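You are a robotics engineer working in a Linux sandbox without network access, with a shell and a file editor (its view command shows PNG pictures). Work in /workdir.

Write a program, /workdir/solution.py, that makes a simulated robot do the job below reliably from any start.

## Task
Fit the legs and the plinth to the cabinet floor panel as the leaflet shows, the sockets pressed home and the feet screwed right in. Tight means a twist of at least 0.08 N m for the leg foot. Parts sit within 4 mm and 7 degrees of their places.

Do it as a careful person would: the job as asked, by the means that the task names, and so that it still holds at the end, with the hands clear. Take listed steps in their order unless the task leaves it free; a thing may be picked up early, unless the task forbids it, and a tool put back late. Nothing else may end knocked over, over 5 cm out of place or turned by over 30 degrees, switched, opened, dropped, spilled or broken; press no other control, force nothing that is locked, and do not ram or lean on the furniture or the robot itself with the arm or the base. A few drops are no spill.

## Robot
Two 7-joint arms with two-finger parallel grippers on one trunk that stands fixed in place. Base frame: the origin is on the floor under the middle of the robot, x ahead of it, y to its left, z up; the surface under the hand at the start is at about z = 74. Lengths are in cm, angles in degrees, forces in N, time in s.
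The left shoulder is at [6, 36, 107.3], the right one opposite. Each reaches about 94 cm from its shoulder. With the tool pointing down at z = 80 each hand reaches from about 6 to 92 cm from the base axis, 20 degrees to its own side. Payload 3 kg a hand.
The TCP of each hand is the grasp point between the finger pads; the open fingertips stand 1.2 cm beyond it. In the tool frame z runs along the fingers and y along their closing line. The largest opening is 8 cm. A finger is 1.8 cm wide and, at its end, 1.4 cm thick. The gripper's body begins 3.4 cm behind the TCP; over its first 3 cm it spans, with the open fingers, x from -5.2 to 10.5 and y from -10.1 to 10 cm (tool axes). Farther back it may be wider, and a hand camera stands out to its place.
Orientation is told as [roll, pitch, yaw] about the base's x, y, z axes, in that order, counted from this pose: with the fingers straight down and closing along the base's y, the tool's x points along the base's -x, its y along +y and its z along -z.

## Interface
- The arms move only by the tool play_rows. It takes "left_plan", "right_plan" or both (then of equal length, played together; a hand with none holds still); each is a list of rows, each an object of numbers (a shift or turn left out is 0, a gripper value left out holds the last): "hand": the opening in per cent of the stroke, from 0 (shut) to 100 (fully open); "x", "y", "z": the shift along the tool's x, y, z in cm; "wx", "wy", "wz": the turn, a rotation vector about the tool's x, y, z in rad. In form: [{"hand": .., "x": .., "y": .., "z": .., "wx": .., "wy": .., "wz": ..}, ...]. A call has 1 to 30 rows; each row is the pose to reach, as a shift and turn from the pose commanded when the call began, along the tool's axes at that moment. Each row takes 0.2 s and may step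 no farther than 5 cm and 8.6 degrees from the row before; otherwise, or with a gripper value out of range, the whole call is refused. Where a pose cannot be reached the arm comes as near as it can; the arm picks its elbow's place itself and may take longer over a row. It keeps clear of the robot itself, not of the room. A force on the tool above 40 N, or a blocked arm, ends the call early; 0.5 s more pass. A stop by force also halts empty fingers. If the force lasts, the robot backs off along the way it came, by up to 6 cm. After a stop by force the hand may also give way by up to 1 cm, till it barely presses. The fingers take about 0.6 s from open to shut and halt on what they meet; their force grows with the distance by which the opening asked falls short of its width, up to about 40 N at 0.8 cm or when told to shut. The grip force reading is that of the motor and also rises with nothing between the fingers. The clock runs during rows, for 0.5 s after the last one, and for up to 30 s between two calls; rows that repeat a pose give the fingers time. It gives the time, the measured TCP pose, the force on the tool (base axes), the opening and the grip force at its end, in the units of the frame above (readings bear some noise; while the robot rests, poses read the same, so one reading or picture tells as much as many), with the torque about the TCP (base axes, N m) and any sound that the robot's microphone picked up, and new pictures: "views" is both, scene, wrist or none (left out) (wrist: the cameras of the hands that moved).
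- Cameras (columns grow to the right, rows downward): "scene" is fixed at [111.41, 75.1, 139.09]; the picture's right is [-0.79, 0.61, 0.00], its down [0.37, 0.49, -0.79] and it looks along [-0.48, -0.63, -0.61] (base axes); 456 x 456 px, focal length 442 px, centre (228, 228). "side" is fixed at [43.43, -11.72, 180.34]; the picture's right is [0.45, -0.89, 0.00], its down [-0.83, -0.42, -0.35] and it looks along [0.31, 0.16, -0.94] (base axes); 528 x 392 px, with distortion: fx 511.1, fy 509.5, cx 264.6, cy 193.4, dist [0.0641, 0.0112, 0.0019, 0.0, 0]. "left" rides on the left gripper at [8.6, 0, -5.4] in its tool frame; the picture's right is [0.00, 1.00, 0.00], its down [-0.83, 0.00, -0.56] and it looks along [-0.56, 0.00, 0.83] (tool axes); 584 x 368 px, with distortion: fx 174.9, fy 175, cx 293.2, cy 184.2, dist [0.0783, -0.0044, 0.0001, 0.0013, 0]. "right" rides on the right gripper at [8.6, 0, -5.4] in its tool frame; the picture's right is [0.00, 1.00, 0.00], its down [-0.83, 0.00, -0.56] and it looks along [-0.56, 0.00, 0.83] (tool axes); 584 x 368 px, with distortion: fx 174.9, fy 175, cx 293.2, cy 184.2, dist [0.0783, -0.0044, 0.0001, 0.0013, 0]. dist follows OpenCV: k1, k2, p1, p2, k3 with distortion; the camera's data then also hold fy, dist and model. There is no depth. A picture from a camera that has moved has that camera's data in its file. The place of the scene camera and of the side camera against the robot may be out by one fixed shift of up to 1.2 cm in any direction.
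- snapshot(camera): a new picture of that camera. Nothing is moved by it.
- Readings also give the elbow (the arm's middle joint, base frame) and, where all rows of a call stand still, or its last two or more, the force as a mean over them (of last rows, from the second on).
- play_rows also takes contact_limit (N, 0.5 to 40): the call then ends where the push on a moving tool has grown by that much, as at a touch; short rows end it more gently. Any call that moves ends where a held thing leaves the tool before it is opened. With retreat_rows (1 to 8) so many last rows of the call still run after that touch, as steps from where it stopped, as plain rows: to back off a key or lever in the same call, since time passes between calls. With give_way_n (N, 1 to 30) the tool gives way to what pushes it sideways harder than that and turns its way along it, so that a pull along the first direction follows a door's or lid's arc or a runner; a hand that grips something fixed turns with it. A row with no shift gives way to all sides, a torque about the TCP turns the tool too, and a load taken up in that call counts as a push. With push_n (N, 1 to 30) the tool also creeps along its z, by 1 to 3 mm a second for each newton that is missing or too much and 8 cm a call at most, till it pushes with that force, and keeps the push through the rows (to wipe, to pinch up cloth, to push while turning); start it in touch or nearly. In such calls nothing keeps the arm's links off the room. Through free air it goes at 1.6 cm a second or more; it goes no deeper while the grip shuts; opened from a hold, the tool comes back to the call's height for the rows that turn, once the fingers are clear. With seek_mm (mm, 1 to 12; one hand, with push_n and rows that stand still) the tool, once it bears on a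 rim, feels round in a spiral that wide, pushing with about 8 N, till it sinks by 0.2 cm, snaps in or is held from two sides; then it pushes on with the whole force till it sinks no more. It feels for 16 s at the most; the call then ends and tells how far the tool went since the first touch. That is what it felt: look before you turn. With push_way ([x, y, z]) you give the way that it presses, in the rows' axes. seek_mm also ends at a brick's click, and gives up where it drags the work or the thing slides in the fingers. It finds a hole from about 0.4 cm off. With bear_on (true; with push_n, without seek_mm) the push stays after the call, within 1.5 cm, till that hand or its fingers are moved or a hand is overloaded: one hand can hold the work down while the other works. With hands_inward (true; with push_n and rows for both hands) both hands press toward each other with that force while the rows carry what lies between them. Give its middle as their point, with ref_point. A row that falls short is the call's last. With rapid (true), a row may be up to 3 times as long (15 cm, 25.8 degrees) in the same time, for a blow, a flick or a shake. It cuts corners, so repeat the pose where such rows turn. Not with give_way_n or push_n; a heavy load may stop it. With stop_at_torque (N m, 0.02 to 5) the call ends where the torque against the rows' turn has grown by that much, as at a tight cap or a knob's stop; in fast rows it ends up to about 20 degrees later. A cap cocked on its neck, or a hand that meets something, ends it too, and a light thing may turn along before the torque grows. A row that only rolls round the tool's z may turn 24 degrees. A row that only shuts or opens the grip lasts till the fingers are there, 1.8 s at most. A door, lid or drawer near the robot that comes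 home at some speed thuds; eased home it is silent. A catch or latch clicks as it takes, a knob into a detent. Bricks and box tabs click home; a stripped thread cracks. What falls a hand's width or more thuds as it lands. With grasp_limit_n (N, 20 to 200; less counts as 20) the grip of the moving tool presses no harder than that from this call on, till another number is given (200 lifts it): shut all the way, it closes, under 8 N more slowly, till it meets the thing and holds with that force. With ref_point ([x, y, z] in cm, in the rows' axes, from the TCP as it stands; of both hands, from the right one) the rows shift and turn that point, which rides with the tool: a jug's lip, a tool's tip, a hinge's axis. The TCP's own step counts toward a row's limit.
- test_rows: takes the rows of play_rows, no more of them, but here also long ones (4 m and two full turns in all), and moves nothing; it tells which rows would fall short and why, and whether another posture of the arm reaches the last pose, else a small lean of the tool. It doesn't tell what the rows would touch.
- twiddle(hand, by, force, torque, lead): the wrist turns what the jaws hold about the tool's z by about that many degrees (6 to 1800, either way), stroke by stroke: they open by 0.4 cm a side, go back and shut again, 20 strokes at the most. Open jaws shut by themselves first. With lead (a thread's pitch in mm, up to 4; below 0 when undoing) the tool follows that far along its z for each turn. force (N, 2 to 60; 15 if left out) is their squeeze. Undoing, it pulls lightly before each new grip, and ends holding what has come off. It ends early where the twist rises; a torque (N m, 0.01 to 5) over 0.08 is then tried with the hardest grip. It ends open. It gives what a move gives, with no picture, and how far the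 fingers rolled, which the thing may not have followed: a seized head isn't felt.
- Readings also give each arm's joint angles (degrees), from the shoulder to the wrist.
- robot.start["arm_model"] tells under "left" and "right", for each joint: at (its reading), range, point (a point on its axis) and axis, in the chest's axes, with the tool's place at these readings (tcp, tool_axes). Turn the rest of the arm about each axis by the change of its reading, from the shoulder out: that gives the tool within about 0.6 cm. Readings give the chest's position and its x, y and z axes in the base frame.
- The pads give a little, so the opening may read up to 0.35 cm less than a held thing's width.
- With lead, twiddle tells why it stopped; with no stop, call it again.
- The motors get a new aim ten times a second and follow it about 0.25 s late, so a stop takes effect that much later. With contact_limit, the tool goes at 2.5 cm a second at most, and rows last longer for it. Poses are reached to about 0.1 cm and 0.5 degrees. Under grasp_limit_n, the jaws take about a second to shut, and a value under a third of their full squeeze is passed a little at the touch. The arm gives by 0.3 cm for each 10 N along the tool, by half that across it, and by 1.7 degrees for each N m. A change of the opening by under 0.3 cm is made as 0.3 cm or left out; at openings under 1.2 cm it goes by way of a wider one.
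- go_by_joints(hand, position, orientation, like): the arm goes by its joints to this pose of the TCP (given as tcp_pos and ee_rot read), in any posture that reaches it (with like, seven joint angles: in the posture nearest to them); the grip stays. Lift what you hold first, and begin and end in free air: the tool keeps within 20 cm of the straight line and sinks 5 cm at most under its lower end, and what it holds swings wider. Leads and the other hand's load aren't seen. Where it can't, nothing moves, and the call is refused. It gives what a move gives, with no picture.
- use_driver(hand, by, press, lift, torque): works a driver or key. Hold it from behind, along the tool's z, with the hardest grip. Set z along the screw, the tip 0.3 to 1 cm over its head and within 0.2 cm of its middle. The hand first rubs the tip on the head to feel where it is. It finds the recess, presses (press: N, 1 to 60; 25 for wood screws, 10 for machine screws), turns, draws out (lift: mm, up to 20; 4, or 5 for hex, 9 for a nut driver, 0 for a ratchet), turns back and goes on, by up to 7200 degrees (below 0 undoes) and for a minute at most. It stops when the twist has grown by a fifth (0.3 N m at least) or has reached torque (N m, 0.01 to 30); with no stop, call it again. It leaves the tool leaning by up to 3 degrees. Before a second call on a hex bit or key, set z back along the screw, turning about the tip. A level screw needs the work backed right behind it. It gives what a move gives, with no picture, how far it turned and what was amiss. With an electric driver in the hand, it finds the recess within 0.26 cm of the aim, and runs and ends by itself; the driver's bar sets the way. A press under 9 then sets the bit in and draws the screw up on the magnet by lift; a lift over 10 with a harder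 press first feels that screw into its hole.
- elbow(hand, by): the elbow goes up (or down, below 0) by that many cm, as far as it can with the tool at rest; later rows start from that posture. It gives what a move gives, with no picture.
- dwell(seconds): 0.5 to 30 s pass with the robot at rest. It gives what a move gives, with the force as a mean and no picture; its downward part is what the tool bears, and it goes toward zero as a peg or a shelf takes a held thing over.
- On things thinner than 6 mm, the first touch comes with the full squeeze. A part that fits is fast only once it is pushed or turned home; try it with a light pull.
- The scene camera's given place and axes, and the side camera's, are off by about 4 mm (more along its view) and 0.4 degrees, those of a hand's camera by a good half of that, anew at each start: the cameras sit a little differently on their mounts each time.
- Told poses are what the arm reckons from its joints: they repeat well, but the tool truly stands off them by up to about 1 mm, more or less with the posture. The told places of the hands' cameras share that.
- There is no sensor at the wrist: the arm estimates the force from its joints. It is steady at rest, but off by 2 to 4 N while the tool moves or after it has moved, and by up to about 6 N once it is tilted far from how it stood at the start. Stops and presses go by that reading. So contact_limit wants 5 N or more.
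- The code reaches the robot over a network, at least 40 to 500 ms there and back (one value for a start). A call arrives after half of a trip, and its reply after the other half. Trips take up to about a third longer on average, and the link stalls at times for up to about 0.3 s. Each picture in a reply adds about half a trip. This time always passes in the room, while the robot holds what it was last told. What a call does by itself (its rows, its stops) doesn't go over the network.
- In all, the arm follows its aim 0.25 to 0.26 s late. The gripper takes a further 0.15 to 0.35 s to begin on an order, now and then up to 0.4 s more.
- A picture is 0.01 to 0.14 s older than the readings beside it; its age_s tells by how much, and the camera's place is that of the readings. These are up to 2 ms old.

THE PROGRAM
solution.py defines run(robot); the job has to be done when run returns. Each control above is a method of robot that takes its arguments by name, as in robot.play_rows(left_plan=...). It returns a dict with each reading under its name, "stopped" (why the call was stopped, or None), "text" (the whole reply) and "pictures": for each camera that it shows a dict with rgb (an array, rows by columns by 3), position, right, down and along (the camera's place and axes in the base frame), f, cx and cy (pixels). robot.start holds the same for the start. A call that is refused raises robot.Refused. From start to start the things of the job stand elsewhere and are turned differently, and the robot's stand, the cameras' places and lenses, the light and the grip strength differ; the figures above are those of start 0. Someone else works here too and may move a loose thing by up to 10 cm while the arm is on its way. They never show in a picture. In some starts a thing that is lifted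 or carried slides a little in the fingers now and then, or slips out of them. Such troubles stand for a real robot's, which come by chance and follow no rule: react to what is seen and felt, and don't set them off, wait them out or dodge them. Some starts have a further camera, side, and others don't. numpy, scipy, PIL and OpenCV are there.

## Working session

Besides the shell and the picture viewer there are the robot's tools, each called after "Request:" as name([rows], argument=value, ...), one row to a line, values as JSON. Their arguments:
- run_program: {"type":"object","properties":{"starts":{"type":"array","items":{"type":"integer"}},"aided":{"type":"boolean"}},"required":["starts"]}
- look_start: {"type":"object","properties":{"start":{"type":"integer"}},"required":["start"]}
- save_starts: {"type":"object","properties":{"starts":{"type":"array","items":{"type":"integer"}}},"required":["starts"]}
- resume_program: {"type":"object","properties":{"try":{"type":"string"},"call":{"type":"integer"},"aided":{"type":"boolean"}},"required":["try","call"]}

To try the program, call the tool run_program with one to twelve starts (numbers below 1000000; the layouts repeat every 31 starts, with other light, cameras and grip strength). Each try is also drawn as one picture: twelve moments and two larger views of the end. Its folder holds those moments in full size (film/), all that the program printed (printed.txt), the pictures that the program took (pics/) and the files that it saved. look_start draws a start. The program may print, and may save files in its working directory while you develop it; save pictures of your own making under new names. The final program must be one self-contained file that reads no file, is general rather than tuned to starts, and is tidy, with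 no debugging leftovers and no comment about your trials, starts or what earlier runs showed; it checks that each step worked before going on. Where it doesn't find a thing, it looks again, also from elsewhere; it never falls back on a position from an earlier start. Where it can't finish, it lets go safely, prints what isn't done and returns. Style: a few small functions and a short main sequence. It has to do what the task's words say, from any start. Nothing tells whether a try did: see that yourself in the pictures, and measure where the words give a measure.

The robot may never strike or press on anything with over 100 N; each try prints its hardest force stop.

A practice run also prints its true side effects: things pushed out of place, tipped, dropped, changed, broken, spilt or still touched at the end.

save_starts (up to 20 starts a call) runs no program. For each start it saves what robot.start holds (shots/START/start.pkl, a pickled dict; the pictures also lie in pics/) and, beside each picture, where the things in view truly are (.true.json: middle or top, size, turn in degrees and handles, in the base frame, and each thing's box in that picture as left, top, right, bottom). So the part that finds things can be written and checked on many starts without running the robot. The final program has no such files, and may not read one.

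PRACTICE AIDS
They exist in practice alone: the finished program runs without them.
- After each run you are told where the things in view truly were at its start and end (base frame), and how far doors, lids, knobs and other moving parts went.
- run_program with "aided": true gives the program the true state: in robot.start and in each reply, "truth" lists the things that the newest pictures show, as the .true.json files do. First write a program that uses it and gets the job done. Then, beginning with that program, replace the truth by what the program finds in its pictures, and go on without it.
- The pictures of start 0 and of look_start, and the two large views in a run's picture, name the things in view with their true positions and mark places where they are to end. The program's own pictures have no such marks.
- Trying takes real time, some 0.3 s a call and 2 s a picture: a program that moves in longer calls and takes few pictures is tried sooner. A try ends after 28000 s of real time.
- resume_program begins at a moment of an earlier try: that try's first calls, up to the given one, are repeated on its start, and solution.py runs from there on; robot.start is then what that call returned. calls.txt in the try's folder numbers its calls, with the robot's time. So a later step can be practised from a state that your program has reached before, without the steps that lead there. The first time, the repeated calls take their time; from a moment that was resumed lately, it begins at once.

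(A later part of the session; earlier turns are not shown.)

```bash
cd /workdir; ls; wc -l src/*; cat mk.sh
```

```text
L.py
__pycache__
base.py
c1.py
c2.py
c3.py
dev.py
devlog.py
e1.py
e10.py
e2.py
e3.py
e4.py
e5.py
e6.py
e7.py
e8.py
e9.py
ed.py
geo.py
h1.py
h10.py
h11.py
h12.py
h13.py
h2.py
h3.py
h4.py
h5.py
h6.py
h7.py
h8.py
h9.py
m1.py
mk.sh
mont.py
o.png
o1.png
o2.png
p1.py
pics
q.py
runs
shots
solution.py
src
src_v1
src_v2
start0
t1.py
t10.py
t11.py
t2.py
t3.py
t4.py
t5.py
t6.py
t7.py
t8.py
t9.py
tp.py
tp1.txt
tp2.txt
tt.py
u1.py
u2.py
u3.py
u4.py
u5.py
u6.py
u7.py
v
vm.py
x0.py
x1.py
xd.py
xr.py
xs.py
  162 src/a_geometry.py
  352 src/b_vision.py
  151 src/c_arm.py
  211 src/d_bench.py
  108 src/e_plan.py
  290 src/f_steps.py
 1274 total
#!/bin/bash
# mk.sh [extra files]: solution.py = src/* + extras
cd /workdir; python3 - "$@" <<'PY'
import sys,glob
open('solution.py','w').write('\n\n'.join(open(f).read() for f in sorted(glob.glob('src/*.py')))+''.join(open(f).read() for f in sys.argv[1:]))
PY
python3 -m py_compile solution.py && wc -l solution.py
```

```bash
cd /workdir; cat src/a_geometry.py src/b_vision.py
```

```text
"""Fit four legs and a plinth to a cabinet floor panel, in the order of the leaflet.

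Lengths are in cm, angles in degrees, forces in N. Poses are 4 x 4 matrices in the base frame.
"""
import contextlib
import itertools
from collections import namedtuple

import cv2
import numpy as np
from numpy.linalg import inv, norm
from scipy import ndimage
from scipy.spatial import ConvexHull
from scipy.spatial.transform import Rotation

# ---------------------------------------------------------------- poses

UP = np.array([0.0, 0.0, 1.0])
FINGERS_DOWN = np.diag([-1.0, 1.0, -1.0, 1.0])


def frame(at=(0, 0, 0), yaw=0, pitch=0, roll=0):
    pose = np.eye(4)
    pose[:3, :3] = Rotation.from_euler('ZXY', [yaw, roll, pitch], degrees=True).as_matrix()
    pose[:3, 3] = at
    return pose


def tool(at, yaw=0, tilt=0):
    """A tool pose; with a tilt the fingers point forward, away from the hand's camera."""
    return frame(at, yaw, -tilt) @ FINGERS_DOWN


def shifted(pose, by):
    return frame(by) @ pose


def raised(pose, by):
    return shifted(pose, by * UP)


def nudged(pose, step, about):
    """The pose after a small shift and turn (six numbers; the turn in rad, about a point)."""
    change = np.eye(4)
    change[:3, :3] = Rotation.from_rotvec(step[3:]).as_matrix()
    change[:3, 3] = step[:3] + about - change[:3, :3] @ about
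    return change @ pose


def place(pose, points):
    return points @ pose[:3, :3].T + pose[:3, 3]


def heading(pose):
    return np.degrees(np.arctan2(pose[1, 0], pose[0, 0]))


def lean(pose):
    return np.degrees(np.arccos(np.clip(abs(pose[2, 2]), 0, 1)))


def angle_between(one, other):
    return np.degrees(np.arccos(np.clip(((one * other)[:3, :3].sum() - 1) / 2, -1, 1)))


def wrap(angle, period=360):
    return (angle + period / 2) % period - period / 2


def unit(vectors):
    return vectors / (norm(vectors, axis=-1, keepdims=True) + 1e-12)


# ---------------------------------------------------------------- shapes

class Solid:
    """A convex piece of a shape, with points strung along its edges; a rim is only a line on a top face."""

    def __init__(self, corners, rim=False):
        self.corners, self.rim = np.array(corners, float), rim
        hull = ConvexHull(self.corners)
        self.planes = np.unique(hull.equations.round(6), axis=0)
        marks = []
        for face, k in np.ndindex(hull.neighbors.shape):
            one, other = hull.equations[[face, hull.neighbors[face, k]], :3]
            if face < hull.neighbors[face, k] and one @ other < 0.9999:
                a, b = self.corners[np.delete(hull.simplices[face], k)]
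                count = max(int(norm(b - a) / (0.25 if rim else 0.35)), 1)
                marks += [(a + (b - a) * (i + 0.5) / count, b - a, one, other) for i in range(count)]
        self.points, self.ways, self.one, self.other = np.transpose(marks, (1, 0, 2))

    def outline(self, eye):
        """The edge points on the outline seen from eye, their outward normals, and whether they are a rim's."""
        sight = self.points - eye
        chosen = (sight * self.one).sum(1) * (sight * self.other).sum(1) < 0
        chosen &= not self.rim or unit(sight.mean(0))[2] < -0.15
        normals = unit(np.cross(self.ways[chosen], sight[chosen]))
        outward = np.sign((normals * (self.one + self.other)[chosen]).sum(1))
        return self.points[chosen], normals * outward[:, None], np.full(len(normals), self.rim)

    def entry(self, eye, points):
        """Where the sight lines to the points enter the solid (1 at the point, inf if never)."""
        slope = (points - eye) @ self.planes[:, :3].T + 1e-12
        cross = -(self.planes[:, :3] @ eye + self.planes[:, 3]) / slope
        first = np.where(slope < 0, cross, 0).max(1)
        return np.where(first < np.where(slope > 0, cross, np.inf).min(1), first, np.inf)

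    def depth(self, points):
        """Roughly how far inside the points lie; below zero outside."""
        return -(points @ self.planes[:, :3].T + self.planes[:, 3]).max(-1)


def box(xs, ys, zs, rim=False):
    return Solid(list(itertools.product(xs, ys, zs)), rim)


def rod(radii, zs, y=0, sides=24, rim=False):
    turns = np.arange(sides) * 2 * np.pi / sides
    return Solid([(r * np.cos(a), y + r * np.sin(a), z) for a in turns for r, z in np.broadcast(radii, zs)], rim)


TABLE, PANEL_TOP, TRAY_TOP = 74.0, 75.8, 76.4
SAFE_LEVEL = 91.0  # no part stands higher
PANEL_HALF = (14.6, 13.2)
LEGS = [(7.5, 8.8), (7.5, -8.8), (-9.7, 8.8), (-9.7, -8.8)]  # the first two at the green edge
PEG = 1.6

# Each shape stands as it does when fitted, with its x toward the green edge.
SHAPES = {
    'socket': [box((-2.17, 2.17), (-2.77, 2.77), (0, 0.4)), rod(2.02, (0.4, 2.6)),
               rod(0.4, (-1.1, 0), y=PEG, sides=8), rod(0.4, (-1.1, 0), y=-PEG, sides=8),
               rod(1.5, (2.59, 2.6), sides=6, rim=True)],
    'tube': [rod(1.48, (0.05, 2.15), sides=6), rod((1.6, 1.6, 1.42), (2.15, 11.4, 11.6))],
    'clip': [rod(2.06, (0, 1.4)), box((1.9, 3.5), (-0.28, 0.28), (0, 1.4)), box((3.5, 3.75), (-1, 1), (0, 1.4)),
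             rod(1.64, (1.39, 1.4), sides=32, rim=True), rod(2.06, (1.39, 1.4), rim=True),
             box((2.2, 3.4), (-0.28, 0.28), (1.39, 1.4), rim=True), box((3.5, 3.75), (-1, 1), (1.39, 1.4), rim=True)],
    'foot': [rod(1.0, (0, 2.2), sides=12), rod(2.62, (2.2, 3.5))],
    'plinth': [box((-0.8, 0.8), (-13.2, 13.2), (0, 14.5)),
               box((-1.7, -0.8), (7.3, 10.3), (1.85, 4.5)), box((-1.7, -0.8), (-10.3, -7.3), (1.85, 4.5))],
    'panel': [box((-PANEL_HALF[0], PANEL_HALF[0]), (-PANEL_HALF[1], PANEL_HALF[1]), (TABLE - PANEL_TOP, 0))],
    'spigot': [rod(1.48, (0.05, 2.15), sides=6)],
    'finger': [Solid([(x, y, z) for x in (-1, 1) for z, thick in ((1.3, 1.5), (-3.4, 3)) for y in (0, thick)])],
    'holes': [rod(0.47, (-0.01, 0), y=y, sides=12) for y in (PEG, -PEG)],
}

# count: how many there are; grip: the least and most width between the jaws; tips: the fingertips' height on the
# part; period: the turn after which it fits again. Heights over the panel: entry, where it meets
# what takes it; release, where the hand lets go; home, where it ends. hover: how far over its
# entry it is held for a last look.
Kind = namedtuple('Kind', 'count grip tips tilts period hover entry release home')
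KINDS = {
    'socket': Kind(4, (3.3, 4.4), 0.7, (0, 12, 25), 180, 6, 1.1, 0, 0),
    'tube': Kind(4, (2.8, 3.5), 7.75, (0, 12, 24, 36), 60, 4.5, 2.6, 0.4, 0.4),
    'clip': Kind(2, (5.4, 6.1), 0.25, (0, 8), 360, 5, 12, 7.9, 2.6),
    'foot': Kind(4, (4.8, 5.6), 2.2, (0, 14, 28, 40), 15, 4.5, 12, 11.45, 9.85),
    'plinth': Kind(1, (1.2, 1.9), 10.7, (0, 5), 360, 4, 4, 0, 0),
}


def seat(kind, leg, height):
    """Where a part goes, in the panel's frame, at a height over the panel."""
    return frame((LEGS[0][0] + 4.72, 0, height) if kind == 'plinth' else (*LEGS[leg], height))
# ---------------------------------------------------------------- seeing

class Camera:
    """What is learnt about a hand camera: how it sits on its mount, and its white."""

    def __init__(self):
        self.mount = np.eye(4)
        self.white = None


class View:
    """One picture of a hand camera, in balanced colours."""
    CLEAR_ROWS = 228  # the fingers stand below this row

    def __init__(self, picture, camera):
        self.camera = camera
        self.told = np.eye(4)
        self.told[:3] = np.transpose([picture[key] for key in ('right', 'down', 'along', 'position')])
        self.focus = np.array([picture['f'], picture.get('fy', picture['f'])])
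        self.centre = np.array([picture['cx'], picture['cy']])
        self.lens = picture.get('dist', np.zeros(5))
        rgb = cv2.GaussianBlur(np.float32(picture['rgb']), (0, 0), 0.7)
        if camera.white is None:
            camera.white = white_of(rgb)
        self.rgb = rgb / camera.white / rgb.mean()
        self.light = self.rgb.mean(2)
        self.blue = self.rgb[..., 2] - self.rgb[..., 0]
        self.cues = np.dstack([self.light, 2 * abs(self.blue)])  # all round is lighter or more coloured than a part

    @property
    def pose(self):
        return self.told @ self.camera.mount

    @property
    def eye(self):
        return self.pose[:3, 3]

    def project(self, points):
        x, y, z = np.moveaxis(place(inv(self.pose), points), -1, 0)
        x, y = np.clip([x, y] / np.maximum(z, 0.01), -2.2, 2.2)
        k1, k2, p1, p2, k3 = self.lens
        r = x * x + y * y
        bulge = 1 + r * (k1 + r * (k2 + r * k3)) + 2 * (p1 * y + p2 * x)
        return np.stack([x * bulge + p2 * r, y * bulge + p1 * r], -1) * self.focus + self.centre

    def sample(self, image, points, rows=CLEAR_ROWS):
        """The image's values at these points of the room; NaN where they are out of sight."""
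        spots = np.float32(self.project(points)).reshape(-1, 2)
        sheet = np.resize(spots, (len(spots) // 256 + 1, 256, 2))
        values = cv2.remap(image[:rows], sheet, None, cv2.INTER_LINEAR, borderValue=(np.nan,) * 4)
        return values.reshape(-1, *image.shape[2:])[:len(spots)].reshape(points.shape[:-1] + image.shape[2:])

    def on_level(self, points, level):
        """Where the sight lines through the points meet a level."""
        sight = points - self.eye
        return self.eye + sight * (level - self.eye[2]) / np.minimum(sight[..., 2:], -1e-3)

    def bare(self, points, panel):
        """Whether bare table, tray or panel shows at the points, so that nothing stands there."""
        blue, light = self.sample(self.blue, points), self.sample(self.light, points)
        on_panel = (abs(place(inv(panel), self.on_level(points, PANEL_TOP))[..., :2]) < PANEL_HALF).all(-1)
        return (blue > 0.13 * (light + 0.4)) | (-blue > 0.21 * (light + 0.3)) | (on_panel & (light > 0.95))


def white_of(rgb):
    """The colour cast of a picture, from its bright and nearly grey pixels."""
    pixels = rgb.reshape(-1, 3)
    pixels = pixels[pixels.max(1) < 245]
    pixels = pixels[pixels.min(1) > np.percentile(pixels.min(1), 75)]
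    return np.float32(np.median(pixels / pixels.mean(1, keepdims=True), 0) / [1.02, 1.01, 0.97])


def edges(view, kind, pose, reach, others=(), rows=View.CLEAR_ROWS, ground=0):
    """Look for a shape's outline within reach (cm) of where the pose puts it.

    Gives, for each point of the outline in sight: the point, its outward normal, how far out
    the picture's edge lies, the size of a pixel there and the edge's strength.
    """
    eye = place(inv(pose), view.eye)
    points, normals, rims = map(np.concatenate, zip(*(solid.outline(eye) for solid in SHAPES[kind])))
    points, normals = place(pose, points), normals @ pose[:3, :3].T
    free = points[:, 2] > ground - 0.25
    for other, at in ((kind, pose), *others):
        back = inv(at)
        beside = place(back, points + normals * (0.08 if at is pose else 0.25))
        for solid in SHAPES[other]:
            entry = solid.entry(place(back, view.eye), beside)
            clear = view.eye[2] + np.minimum(entry, 1e3) * (points[:, 2] - view.eye[2]) < ground
            free &= clear | rims & (at is pose or entry > 1)
    points, normals, rims = points[free], normals[free], rims[free]
    pixel = norm(points - view.eye, axis=1) / view.focus[0]
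    span = np.maximum(reach, 1.5 * pixel)[:, None] * np.linspace(-1, 1, 15)
    line = points[:, None] + normals[:, None] * span[..., None]
    half = normals[:, None] * pixel[:, None, None] * 0.7
    outer, inner = view.sample(view.cues, np.array([line + half, line - half]), rows)
    rise = norm(np.where(rims[:, None, None] | (outer > inner), outer - inner, 0 * outer * inner), axis=-1)
    seen = ~np.isnan(rise).any(1)
    rise, span = rise[seen], span[seen]
    index = np.arange(len(rise))
    best = np.clip((rise * (1 - 0.3 * np.linspace(-1, 1, 15) ** 2)).argmax(1), 1, 13)
    before, peak, after = (rise[index, best + k] for k in (-1, 0, 1))
    between = np.clip((after - before) / np.maximum(4 * peak - 2 * before - 2 * after, 1e-6), -1, 1)
    offsets = span[index, best] + between * span[:, -1] / 7
    return points[seen], normals[seen], offsets, pixel[seen], np.clip(peak / 0.1, 0, 1)


def slopes(points, normals, about):
    """How each outline point moves along its normal under a small shift and turn."""
    return np.hstack([normals, np.cross(points - about, normals)])


def trust(offsets, pixel, strength, reach):
    return strength / (1 + (offsets / np.maximum(reach / 3, pixel / 2)) ** 2) ** 2 / (2 * pixel) ** 2


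def fit(measure, pose, freedom, pivot=None, reaches=(0.7, 0.7, 0.4, 0.4, 0.2, 0.2), fewest=25):
    """Move a pose till its outline lies on the pictures' edges.

    measure(pose, reach) lists edges; freedom tells how far the pose may be out along (cm) and
    about (degrees) the axes of the pivot. Gives the pose and the share of the outline that is met.
    """
    pivot = frame(pose[:3, 3]) if pivot is None else pivot
    spread = np.kron(np.eye(2), pivot[:3, :3]) * np.r_[freedom[:3], np.radians(freedom[3:])]
    moved = np.zeros(6)
    for reach in reaches:
        points, normals, offsets, pixel, strength = map(np.concatenate, zip(*measure(pose, reach)))
        slope = slopes(points, normals, pivot[:3, 3]) @ spread
        weighted = slope.T * trust(offsets, pixel, strength, reach)
        step = np.linalg.solve(weighted @ slope + np.eye(6), weighted @ offsets - moved)
        moved += step
        pose = nudged(pose, spread @ step, pivot[:3, 3])
    met = strength * (abs(offsets - slope @ step) < 0.04 + 0.6 * pixel)
    return pose, met.sum() / max(len(met), fewest)


def calibrate(views, panel):
    """Find the panel's pose and how the cameras sit on their mounts from the panel's holes."""
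    cameras = list({view.camera: None for view in views})
    spread = np.r_[2, 2, 0.01, 0, 0, 0.1, np.tile([0.3, 0.3, 0.3, 0.007, 0.007, 0.007], len(cameras))]
    moved = np.zeros(len(spread))
    for reach in (0.7, 0.7, 0.5, 0.5, 0.3, 0.3, 0.2, 0.2):
        matrix, pull, met = np.eye(len(spread)), -moved, []
        for view, leg in itertools.product(views, LEGS):
            points, normals, offsets, pixel, strength = edges(view, 'holes', panel @ frame((*leg, 0)), reach)
            slope = np.zeros((len(points), len(spread)))
            slope[:, :6] = slopes(points, normals, panel[:3, 3])
            first = 6 + 6 * cameras.index(view.camera)
            slope[:, first:first + 6] = -slopes(points, normals, view.eye) @ np.kron(np.eye(2), view.pose[:3, :3])
            weighted = (slope * spread).T * trust(offsets, pixel, strength, reach) * 4
            matrix, pull = matrix + weighted @ (slope * spread), pull + weighted @ offsets
            met += list(strength * (abs(offsets) < 0.04 + 0.6 * pixel))
        step = np.linalg.solve(matrix, pull)
        moved += step
        panel_step, *camera_steps = (spread * step).reshape(-1, 6)
        panel = nudged(panel, panel_step, panel[:3, 3])
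        for camera, change in zip(cameras, camera_steps):
            camera.mount = camera.mount @ nudged(np.eye(4), change, np.zeros(3))
    return panel, sum(met) / max(len(met), 100)


class Grid:
    """Cells over the bench, at a list of levels."""
    LOW, HIGH = np.array([42.0, -55.0]), np.array([102.0, 70.0])

    def __init__(self, size, levels):
        self.size, self.levels = size, np.array(levels, float)
        xs, ys = (np.arange(low, high, size) for low, high in zip(self.LOW, self.HIGH))
        self.points = np.stack(np.meshgrid(xs, ys, self.levels, indexing='ij'), -1)

    def mean(self, values, cells, marks):
        """For each cell (two indices) the mean of the values at the marks (dx, dy, z) around it."""
        steps = np.round(marks[:, :2] / self.size).astype(int)
        level = abs(marks[:, 2:] - self.levels).argmin(1)
        flat = (cells[:, :1] + steps[:, 0]) * values.shape[1] + cells[:, 1:] + steps[:, 1]
        return values.take(flat * values.shape[2] + level, mode='clip').mean(1)

    def heights(self, things, margin, ground=0):
        """A map of the highest of the things (kind and pose) within a margin of each cell."""
        heights = np.zeros(self.points.shape[:2], np.float32) + np.float32(ground)
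        for corners in (place(pose, solid.corners) for kind, pose in things for solid in SHAPES[kind]):
            outline = cv2.convexHull(np.int32((corners[:, 1::-1] - self.LOW[::-1]) / self.size * 16))
            heights = np.maximum(heights, cv2.fillConvexPoly(0 * heights, outline, corners[:, 2].max(), shift=4))
        size = 2 * round(margin / self.size) + 1
        return cv2.dilate(heights, cv2.getStructuringElement(cv2.MORPH_ELLIPSE, (size, size)))


def spot_panel(views):
    """Search the bench for a white board with a green far edge. Gives a rough pose and a score."""
    grid = Grid(0.4, [PANEL_TOP])
    white, green = np.zeros((2, *grid.points.shape[:3]))
    for view in views:
        red, mid, blue = np.moveaxis(view.rgb, 2, 0)
        plain = (view.rgb.min(2) > 1) & (abs(view.blue) < 0.15 * view.light)
        white = np.fmax(white, view.sample(np.float32(plain), grid.points))
        green = np.fmax(green, view.sample(np.clip((mid - np.maximum(red, blue)) * 8, 0, 1), grid.points))
    along = np.linspace(-0.9, 0.9, 12)

    def outline(margin):
        x, y = np.add(PANEL_HALF, margin)
        return [(-x, y * t, 0) for t in along] + [(x * t, side * y, 0) for t in along for side in (1, -1)]
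    stripe = [(PANEL_HALF[0] - 0.4, PANEL_HALF[1] * t, 0) for t in along]
    cells = np.argwhere(ndimage.minimum_filter(ndimage.maximum_filter(white[..., 0], 9), 21) > 0.5)
    best = (np.eye(4), 0)
    for yaw in range(-40, 41) if len(cells) else ():
        inner, outer, edge = (place(frame(yaw=yaw), np.array(m)) for m in (outline(-0.5), outline(0.7), stripe))
        score = grid.mean(white, cells, inner) - grid.mean(white, cells, outer) + grid.mean(green, cells, edge)
        if score.max() / 2 > best[1]:
            best = frame(grid.points[(*cells[score.argmax()], 0)], yaw), score.max() / 2
    return best


def carve(views, panel, grid):
    """1 in the cells where something may stand, 0 where a picture sees past to bare ground."""
    filled = np.zeros(grid.points.shape[:3], np.float32)
    for row, points in zip(np.array_split(filled, 8), np.array_split(grid.points, 8)):
        points = points.reshape(-1, 3)
        left, sightings = np.arange(len(points)), np.zeros(len(points))
        for view in views:
            sightings[left] += ~np.isnan(view.sample(view.light, points[left]))
            left = left[~view.bare(points[left], panel)]
        row.flat[left] = np.where(sightings[left] > 1, 1, 0.5)
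    return filled


def corners_of(kind, pose):
    return place(pose, np.vstack([solid.corners for solid in SHAPES[kind]]))


def middle(kind, pose):
    corners = corners_of(kind, np.eye(4))
    return place(pose, (corners.min(0) + corners.max(0)) / 2)


def resting(kind, ground, pitch=0, spin=0):
    """The pose of a part that rests on the ground, turned over so far, its middle over the origin."""
    pose = frame(pitch=pitch) @ frame(yaw=spin)
    return shifted(pose, [*-middle(kind, pose)[:2], ground - corners_of(kind, pose)[:, 2].min()])


def ground_under(kind, pose):
    """The level that hides what is below it of a part: pegs, spigots and studs stand in holes."""
    return min(pose[2, 3] + 2.1 * (kind in ('tube', 'foot')), TRAY_TOP) if pose[2, 2] > 0.99 else TABLE


# The ways a loose part can lie: its kind, its pose at heading 0, the headings that look different,
# and how far it may be off that pose.
FIXED, LEVEL, ANYHOW = (0.1, 0.1, 0.3, 0.1, 0.1, 2), (1, 1, 0.03, 0.3, 0.3, 15), (1, 1, 1, 20, 20, 20)
LAID_OUT = [
    ('socket', frame(TRAY_TOP * UP), range(0, 180, 15), LEVEL),
    ('tube', frame((TRAY_TOP - 2.02) * UP), [0], LEVEL),
    ('foot', frame((TRAY_TOP - 2.02) * UP), [0], LEVEL),
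    ('foot', resting('foot', TABLE, 55), range(0, 360, 20), LEVEL),
    ('clip', resting('clip', TRAY_TOP), range(0, 360, 15), LEVEL),
    ('plinth', frame(TRAY_TOP * UP), range(0, 180, 3), LEVEL),
]
FALLEN = [(kind, resting(kind, ground, pitch, spin), range(0, 360, step), ANYHOW)
          for kind, pitches, spins, step in (('socket', (5, 30, 55, 85, 115, 150, 175), (0, 45, 90, 135), 30),
                                             ('tube', (0, 20, 70, 90, 110), [0], 10),
                                             ('foot', (0, 30, 55, 90, 125, 150, 180), [0], 30),
                                             ('clip', (0, 30), (0, 90, 180, 270), 20))
          for ground, pitch, spin in itertools.product((TABLE, 75.4, TRAY_TOP), pitches, spins)]
LEVELS = [74.7, 75.3, 76.0, 76.7, 77.5, 78.5, 79.3, 80.2, 82.5, 85.2, 89]


def stencil(kind, pose):
    """Points inside a part that lies so, and points of the free space round it."""
    span, gap = (17, 2.2) if kind == 'plinth' else (7.5, 0.5)
    flat = np.arange(-span, span, 0.3)
    points = np.stack(np.meshgrid(flat, flat, LEVELS, indexing='ij'), -1)
    own = place(inv(pose), points)
    inside = np.max([solid.depth(own) for solid in SHAPES[kind]], 0) > 0.05
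    inside &= points[..., 2] > (78 if kind == 'plinth' else ground_under(kind, pose))  # a plinth mirrors the tray
    shaded = np.maximum.accumulate(inside[..., ::-1], 2)[..., ::-1]
    away = ndimage.distance_transform_edt(~shaded, (0.3, 0.3, 9))
    if kind == 'clip':
        inside &= norm(own[..., :2], axis=-1) > 1.6
    round_it = (away > gap) & (away < gap + 0.6) & inside.any((0, 1))
    return [marks[np.linspace(0, len(marks) - 1, 101).astype(int)] for marks in (points[inside], points[round_it])]


def guesses(filled, grid, stances, known):
    """Score, kind, pose and freedom where the filled cells look like a part, the best few of each stance."""
    low = filled[..., 3:7].mean(2)
    unseen = ndimage.maximum_filter(ndimage.uniform_filter(low, 25) > 0.85, 17)
    lumps = ndimage.uniform_filter(np.max([low, filled[..., 7], filled[..., :2].mean(2) / 2], 0), 11) > 0.1
    cells = np.argwhere(lumps & ~unseen & (grid.heights(known, 0.9) == 0))
    for kind, stance, yaws, freedom in stances if len(cells) else ():
        inner, outer = stencil(kind, stance)
        scores = np.array([2 * grid.mean(filled, cells, place(frame(yaw=yaw), inner)) - 1
                           - grid.mean(filled, cells, place(frame(yaw=yaw), outer)) for yaw in yaws])
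        for _ in range(7):
            turn, cell = np.unravel_index(scores.argmax(), scores.shape)
            if scores[turn, cell] < 0.2:
                break
            spot = frame([*grid.points[(*cells[cell], 0)][:2], 0], yaws[turn])
            yield scores[turn, cell], kind, spot @ stance, freedom
            scores[:, norm(cells - cells[cell], axis=1) * grid.size < 3] = 0


def fit_part(views, kind, pose, others, freedom):
    """Refine a part's pose in the nearest pictures that show it. Gives the pose and its quality."""
    centre = middle(kind, pose)
    views = sorted(views, key=lambda view: (np.isnan(view.sample(view.light, centre)), norm(view.eye - centre)))[:6]

    def measure(at, reach):
        return [edges(view, kind, at, reach, others, ground=ground_under(kind, at)) for view in views]
    if kind == 'plinth':
        pose = fit(measure, pose, freedom, reaches=(1.5, 1.5, 1, 1))[0]
        pose = max((pose, pose @ frame(yaw=180)), key=lambda at: channel_shine(views, at))
    return fit(measure, pose, freedom, frame(centre))


def channel_shine(views, plinth):
    """How much brighter the plinth is where its metal channels should be than above them."""
    lips = np.array([(-1.7, side * y, z) for side in (1, -1) for y in (7.8, 9.8) for z in (2.7, 3.7)])
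    shine = [view.sample(view.light, place(plinth, lips)) - view.sample(view.light, place(plinth, lips + (0.9, 0, 3.5)))
             for view in views if place(inv(plinth), view.eye)[0] < -6]
    return np.nansum(shine) / (np.isfinite(shine).sum() + 1)


def best_fit(views, kind, pose, others, freedom):
    """Fit a part and, while the fit is not good, try again from beside it."""
    best = fit_part(views, kind, pose, others, freedom)
    turns = [frame(yaw=yaw) for yaw in (13, -13, 26, -26)]
    shifts = [frame(0.4 * way * axis) for axis in np.eye(3)[:2] for way in (1, -1)]
    for change in [frame(way * np.eye(3)[1]) for way in (1.5, -1.5)] if kind == 'plinth' else turns + shifts:
        if 0.2 < best[1] < 0.85:
            other = fit_part(views, kind, best[0] @ change, others, freedom)
            best = other if other[1] > best[1] + 0.02 else best
    return best


def find_parts(views, panel, stances, known, least=0.5):
    """Find the parts, as kind and pose, that are lacking among the known ones."""
    grid = Grid(0.3, LEVELS)
    filled, found = carve(views, panel, grid), []

    def lacking(kind):
        return sum(other[0] == kind for other in known + found) < KINDS[kind].count

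    def apart(kind, pose):
        return all(norm((middle(kind, pose) - middle(*other[:2]))[:2]) > 3 for other in known + found)
    for refine in (fit_part, best_fit):
        others = [thing[:2] for thing in known + found]
        likely = guesses(filled, grid, [stance for stance in stances if lacking(stance[0])], others)
        tried = [(score, kind, *refine(views, kind, pose, others, freedom), freedom)
                 for score, kind, pose, freedom in sorted(likely, key=lambda guess: -guess[0])[:40]]
        for _, kind, pose, quality, freedom in sorted(tried, key=lambda guess: -guess[3] - guess[0] / 2):
            if quality > least and lacking(kind) and apart(kind, pose):
                found.append((kind, pose, freedom))
    return [(kind, best_fit(views, kind, pose, known + [other[:2] for other in found if other[1] is not pose], freedom)[0])
            for kind, pose, freedom in found]
```

```bash
cd /workdir; cat src/c_arm.py src/d_bench.py
```

```text
# ---------------------------------------------------------------- moving

class Upset(Exception):
    """A step did not go as it should."""


class Stuck(Exception):
    """A step cannot be done, and trying again will not help."""


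class Arm:
    """One arm, moved to poses of the base frame."""
    STRETCH, HAND_LENGTH, WRIST_OFFSET, STIFFNESS = 71.9, 20.7, 8.8, 24

    def __init__(self, robot, name):
        self.robot, self.name = robot, name
        self.side = 1 if name == 'left' else -1
        self.shoulder = np.add(robot.start['chest position'], robot.start['arm_model'][name]['point'][0])
        self.rest = tool((56, 8 + 61 * self.side, 104))
        self.camera = Camera()
        self.load, self.held = None, None  # the part in the jaws, and its pose in the tool's frame
        self.sounds = ''
        self.note(robot.start)

    def note(self, reply):
        """Take in the readings of a reply."""
        self.reply = reply
        self.pose = frame(reply[f'{self.name}_tcp_pos'])
        self.pose[:3, :3] = Rotation.from_euler('xyz', reply[f'{self.name}_ee_rot'], degrees=True).as_matrix()
        self.pose = self.pose @ FINGERS_DOWN
        self.width = reply[f'{self.name}_gripper_width']
        self.force = np.array(reply[f'{self.name}_ft_force'])
        self.wound = abs(reply[f'{self.name}_joint angles'][2]) > 75  # the elbow has drifted far aside
        self.sounds += str(reply.get('heard', ''))

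    def bearing(self, at):
        return np.degrees(np.arctan2(*(at - self.shoulder)[1::-1]))

    def slack(self, pose):
        """How much farther the arm could stretch at this pose."""
        wrist = place(pose, -self.HAND_LENGTH * UP) - self.shoulder
        along = wrist @ pose[:3, 2]
        return self.STRETCH - np.hypot(along, np.sqrt(wrist @ wrist - along ** 2) - self.WRIST_OFFSET)

    def leant(self, pose):
        """The pose, with the wrist leant back toward the shoulder if it is out of reach."""
        back = np.radians(2) * unit(np.cross(UP, self.shoulder - pose[:3, 3]))
        for _ in range(15):
            if self.slack(pose) < 0.3:
                pose = nudged(pose, np.r_[0, 0, 0, back], pose[:3, 3])
        return pose

    def split(self, pose):
        """A pose as place, lean (a rotation vector) and the wrist's roll from its mid-range."""
        swing = unit(np.cross(-UP, pose[:3, 2])) * np.degrees(np.arccos(np.clip(-pose[2, 2], -1, 1)))
        level = Rotation.from_rotvec(-swing, degrees=True).as_matrix() @ (pose @ FINGERS_DOWN)[:3, :3]
        return np.r_[pose[:3, 3], swing[:2], wrap(heading(level) - self.bearing(pose[:3, 3]) + 45 * self.side)]

    def join(self, six):
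        pose = tool(six[:3], six[5] + self.bearing(six[:3]) - 45 * self.side)
        return nudged(pose, np.radians([0, 0, 0, six[3], six[4], 0]), six[:3])

    def way(self, start, goals, step=4.5):
        """Poses from the start through the goals, in steps short enough for a row."""
        poses = []
        for a, b in itertools.pairwise(map(self.split, [start, *goals])):
            count, excess = norm((b - a)[:3]) / step, np.inf
            while excess > 1:
                stretch = [self.join(six) for six in np.linspace(a, b, int(count) + 2)]
                excess = max(angle_between(*pair) for pair in itertools.pairwise(stretch)) / 7.5
                count = (int(count) + 1) * excess
            poses += stretch[1:]
        return poses

    def rows(self, poses, width=None):
        rows = []
        for pose in poses:
            change = inv(self.pose) @ pose
            numbers = np.r_[change[:3, 3], Rotation.from_matrix(change[:3, :3]).as_rotvec()]
            rows.append(dict(zip(('x', 'y', 'z', 'wx', 'wy', 'wz'), numbers.tolist())))
            if width is not None:
                rows[-1]['hand'] = min(100.0, width / 0.08)
        return {f'{self.name}_plan': rows}

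    def play(self, poses, width=None, **options):
        """Play one call of rows; false if it ended early."""
        self.note(self.robot.play_rows(**self.rows(poses, width), **options))
        return not self.reply['stopped'] and not any('out of reach' in key for key in self.reply)

    def go(self, *goals, step=4.5, **options):
        poses = self.way(self.pose, goals, step)
        return all(self.play(poses[i:i + 20], **options) for i in range(0, len(poses), 20))

    def must_go(self, *goals, **options):
        if not self.go(*goals, **options):
            raise Upset(f'the {self.name} hand was stopped on its way')

    def unwind(self):
        """At the resting place, bring the elbow back over the line from shoulder to hand."""
        self.note(self.robot.go_by_joints(hand=self.name, position=self.rest[:3, 3].tolist(), orientation=[0, 0, 0],
                                          like=[-25, 10, 0, 120, 0, 55, -25]))

    def over(self, pose):
        return self.pose[2, 3] - pose[2, 3]

    def lower(self, goal):
        """Go down slowly till something is touched twice at one height; gives how far short that is."""
        for _ in range(6):
            before = self.pose
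            if self.go(goal, step=0.4, contact_limit=8) or self.over(before) > -0.12:
                break
        return self.over(goal)

    def press(self, force, poses=(), **options):
        """Bear straight down with a force, standing still or while going through the poses."""
        self.play(poses or [self.pose] * 10, push_n=force, push_way=(-self.pose[2, :3]).tolist(), **options)

    def ease(self):
        """Take the push off the tool."""
        for _ in range(2):
            if self.force[2] > 4:
                self.go(raised(self.pose, self.force[2] / self.STIFFNESS))

    def holds(self, kind):
        least, most = KINDS[kind].grip
        return least < self.width < most

    def grip(self, width):
        self.play([self.pose] * 2, width)

    def screw(self):
        """Turn a foot in by some strokes; true once it is tight."""
        self.note(self.robot.twiddle(hand=self.name, by=900, force=15, lead=4, torque=0.2))
        return 'torque asked' in str(self.reply['stopped'])

    def look(self):
        return View(self.robot.snapshot(camera=self.name)['pictures'][self.name], self.camera)

    def fingers(self):
        return [('finger', self.pose @ frame(yaw=yaw) @ frame((0, self.width / 2, 0))) for yaw in (0, 180)]


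def hand_points(opening):
    """Points on the fingers, the gripper's body and the wrist, in the tool's frame."""
    fingers = [(x, side * (opening / 2 + out * (1.4 + 0.33 * (1.2 - z))), z) for x in (-0.9, 0, 0.9)
               for side in (1, -1) for out in (0, 0.5, 1) for z in (1.2, 0, -1.2, -2.4)]
    xs, ys = np.linspace(-5.2, 10.5, 12), np.linspace(-10.1, 10.1, 15)
    body = [(x, y, z) for x in xs for y in ys for z in (-3.4, -6.5, -10)
            if z == -3.4 or x in xs[[0, -1]] or y in ys[[0, -1]]]
    wrist = [(7 * np.cos(a), 7 * np.sin(a), z) for a in np.arange(0, 6.2, 0.3) for z in (-14, -18, -22, -26)]
    return np.array(fingers + body + wrist)
# ---------------------------------------------------------------- the bench

ROUNDS = ((72, 32, 105), (68, 24, 108), (76, 40, 104))  # where to look from: ahead, beside the panel, height


class Part:
    """A part: loose, with its pose in the base frame, or on a leg, with its pose on the panel."""

    def __init__(self, kind, pose):
        self.kind, self.pose = kind, pose
        self.leg, self.handled, self.done = None, False, False


class Bench:
    """The two arms and all that is known of the things before them."""
    MAP = Grid(0.3, [TRAY_TOP])

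    def __init__(self, robot):
        self.arms = [Arm(robot, 'left'), Arm(robot, 'right')]
        self.panel = None
        self.parts = []
        self.ground = np.full(self.MAP.points.shape[:2], TRAY_TOP, np.float32)

    def where(self, part):
        return part.pose if part.leg is None else self.panel @ part.pose

    def fitted(self, kind, leg):
        return next((part for part in self.parts if (part.kind, part.leg) == (kind, leg)), None)

    def things(self, *without):
        """Kind and pose of the parts that are not in a hand."""
        without += tuple(arm.load for arm in self.arms)
        return [(part.kind, self.where(part)) for part in self.parts if part not in without]

    def heights(self, margin, *without):
        """A map of the highest thing within a margin of each cell."""
        panel = [] if self.panel is None else [('panel', self.panel)]
        return self.MAP.heights(self.things(*without) + panel, margin, self.ground)

    def clearance(self, heights, pose, points):
        """How far the points, held at the pose, stay above a map of heights."""
        points = place(pose, points)
        cells = np.clip(np.round((points[:, :2] - Grid.LOW) / self.MAP.size), 0, np.subtract(heights.shape, 1))
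        return (points[:, 2] - heights[tuple(cells.astype(int).T)]).min()

    def travel(self, arm, goal, width=None):
        """Take a hand and its load up, over all that is in the way, and down to the goal."""
        points, heights = hand_points(8), self.heights(1.5)
        if arm.load:
            points = np.vstack([points, *(place(arm.held, solid.points) for solid in SHAPES[arm.load.kind])])
        level = max(pose[2, 3] - self.clearance(heights, pose, points) + 3 for pose in arm.way(arm.pose, [goal], 1.5))
        up, over = (arm.leant(raised(pose, max(level - pose[2, 3], 0))) for pose in (arm.pose, goal))
        if norm((goal - arm.pose)[:2, 3]) > 1 or angle_between(goal, arm.pose) > 3 or level < goal[2, 3]:
            arm.must_go(up, over, width=width)
        if level > goal[2, 3]:
            arm.must_go(goal, step=1.2, width=width)

    def park(self, arm):
        if norm(arm.pose - arm.rest) > 0.5:
            self.travel(arm, arm.rest, width=8)
            arm.unwind()

    def make_way(self, arm):
        """Get an arm ready for work, with the other one out of its way."""
        for other in self.arms:
            if other is not arm or arm.wound:
                self.park(other)

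    def look_from(self, arm, at, yaw):
        """Take a picture from a place, or from as near to it as the arm gets."""
        pose = tool(at, yaw)
        while arm.slack(pose) < 1:
            pose = shifted(pose, unit(arm.shoulder - pose[:3, 3]) * (1, 1, 0))
        self.make_way(arm)
        with contextlib.suppress(Upset):
            self.travel(arm, arm.leant(raised(pose, max(3 - self.clearance(self.heights(1.5), pose, hand_points(8)), 0))))
        return arm.look()

    def look_round(self, x, aside, height):
        """Pictures of the bench left and right of the panel, each from four sides."""
        return [self.look_from(arm, (x + ahead, self.panel[1, 3] + (aside + out) * arm.side, height), yaw * arm.side)
                for arm in self.arms for ahead, out, yaw in ((0, -13, 60), (0, 2, 0), (2, 14, -65), (8, 2, -175))]

    def look_closely(self, at):
        """Pictures of a spot from close by, from four sides."""
        arm = min(self.arms, key=lambda arm: norm(arm.shoulder - at))
        return [self.look_from(arm, at + 9 * UP, yaw * arm.side) for yaw in (90, 0, -90, -175)]

    def find_panel(self):
        """Find the bare panel, and set up both hand cameras on its holes. Gives the pictures."""
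        left = self.arms[0]
        views = []
        for x, y in ((70, 14), (76, 0), (70, 30), (62, 10)):
            views.append(self.look_from(left, (x, y, 106), 0))
            self.panel, score = spot_panel(views)
            if score > 0.75:
                break
        else:
            self.panel = None
            raise Upset('the panel was not found')
        for arm in self.arms:
            for x, y, z, yaw in ((-3, 2, 17, 70), (-3, 4, 20, 0), (-3, 7, 17, -75), (-6, 2, 17, -170)):
                views.append(self.look_from(arm, place(self.panel, np.array([x, y * arm.side, z])), yaw * arm.side))
        self.panel = spot_panel(views)[0]
        views += self.look_round(*ROUNDS[0])
        self.panel, quality = calibrate(views, self.panel)
        if quality < 0.6:
            self.panel = None
            raise Upset("the panel's holes were not made out")
        return views

    def follow_panel(self, views, hiding=(), freedom=(0.5, 0.5, 0.01, 0, 0, 2)):
        """Refine the panel's pose by its holes and sockets; gives how well they were met."""
        def measure(panel, reach):
            standing = [(part.kind, panel @ part.pose) for part in self.parts if part.leg is not None]
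            return [edges(view, 'socket' if self.fitted('socket', leg) else 'holes', at, reach,
                          [other for other in standing if norm(other[1] - at) > 0.1] + list(hiding), ground=PANEL_TOP)
                    for view in views for leg in range(4) for at in [panel @ seat('socket', leg, 0)]]
        panel, quality = fit(measure, self.panel, freedom)
        if quality > 0.5:
            self.panel = panel
        return quality

    def refind_panel(self, arm):
        """Find the panel again after it has moved. Gives the pictures."""
        views = []
        for x, y, yaw in ((-2, 2, 0), (2, 6, -75), (4, 0, -170), (0, -4, 70)):
            views.append(self.look_from(arm, self.panel[:3, 3] + (x, y * arm.side, 28), yaw * arm.side))
            panel, score = spot_panel(views)
            if len(views) > 1 and score > 0.6:
                before, self.panel = self.panel, panel
                if self.follow_panel(views) > 0.6:
                    return views
                self.panel = before
        raise Upset('the panel was not found again')

    def sight(self, part, views):
        """Refine where a part stands; gives how far that is from where it was thought to be."""
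        if part.leg is not None and self.follow_panel(views) < 0.4:
            raise Upset('the panel is not where it was')
        before = self.where(part)
        if part.leg is None:
            pose, quality = best_fit(views, part.kind, before, self.things(part), (1, 1, 0.02, 0.1, 0.1, 8))
        else:
            pose, quality = fit_part(views, part.kind, before, self.things(part), FIXED)
        if quality < 0.45:
            raise Upset(f'a {part.kind} is not where it was')
        part.pose = pose if part.leg is None else inv(self.panel) @ pose
        return norm((pose - before)[:3, 3])

    def tube_top_offset(self, view, leg, hiding):
        """How far the top of a fitted tube stands off the axis of its leg."""
        tube = self.fitted('tube', leg)
        if not tube:
            return np.zeros(3)
        pose, others = self.where(tube), self.things(tube) + hiding
        leaning, quality = fit(lambda at, reach: [edges(view, 'tube', at, reach, others)],
                               pose, (0.03, 0.03, 0.01, 1.5, 1.5, 0), reaches=(0.4, 0.4, 0.2, 0.2))
        return (place(leaning, 11.6 * UP) - place(pose, 11.6 * UP)) * (1, 1, 0) * (quality > 0.5)

    def sits(self, part, views):
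        """How well the pictures show a part where it should be."""
        pose, quality = fit_part(views, part.kind, self.where(part), self.things(part), FIXED)
        return quality * (norm((pose - self.where(part))[:3, 3]) < 0.45)

    def inspect(self, arm, part):
        """See whether a part sits in its place on the panel, if need be from several sides."""
        view = arm.look()
        self.follow_panel([view])
        return self.sits(part, [view]) > 0.5 or self.sits(part, self.refind_panel(arm)) > 0.45

    def still_there(self, part, views):
        """Whether a part is where it was; a fitted one is, unless a picture sees through its place."""
        if part.leg is None:
            return not part.handled and self.sits(part, views) > 0.55
        spot = middle(part.kind, self.where(part)) + UP * (part.kind == 'foot')
        return self.sits(part, views) > 0.4 or sum(view.bare(spot, self.panel) for view in views) < 2

    def missing(self):
        return sum(spec.count for spec in KINDS.values()) - len(self.parts)

    def search(self, views):
        """List the parts that are missing: many as they were laid out, the last two however they lie."""
        if self.missing() > 2:
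            self.parts += [Part(*found) for found in find_parts(views, self.panel, LAID_OUT, self.things())]
        if self.missing() in (1, 2):
            suspects = [Part(*found) for found in find_parts(views, self.panel, LAID_OUT + FALLEN, self.things(), 0.3)]
            self.parts += suspects
            for part in suspects:
                views = views + self.look_closely(middle(part.kind, part.pose))
            self.parts = [part for part in self.parts if part not in suspects]
            if suspects:
                self.parts += [Part(*found) for found in find_parts(views, self.panel, LAID_OUT + FALLEN, self.things())]

    def take_stock(self):
        """Find the panel and all parts, looking again from elsewhere for those that are missing."""
        views = self.find_panel() if self.panel is None else self.refind_panel(self.arms[0]) + self.look_round(*ROUNDS[0])
        self.map_ground(views)
        self.parts = [part for part in self.parts if self.still_there(part, views)]
        self.search(views)
        for place_to_look in ROUNDS[1:]:
            if self.missing():
                self.search(self.look_round(*place_to_look))

    def map_ground(self, views):
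        """Map the table, the trays on it, and the slope of whatever stands behind them."""
        blue = np.array([view.sample(view.blue / (view.light + 0.4), self.MAP.points[..., 0, :]) for view in views])
        trays = ndimage.binary_opening((blue < -0.2).any(0) & ~(blue > 0.13).any(0), np.ones((5, 5)))
        behind = (carve(views, self.panel, self.MAP)[..., 0] > 0) & (self.MAP.points[..., 0, 0] > 80)
        slope = 1.8 * self.MAP.size * ndimage.binary_opening(behind, np.ones((15, 45))).cumsum(0)
        self.ground = np.float32(np.where(trays | (slope > 0), TRAY_TOP + slope, TABLE))
```

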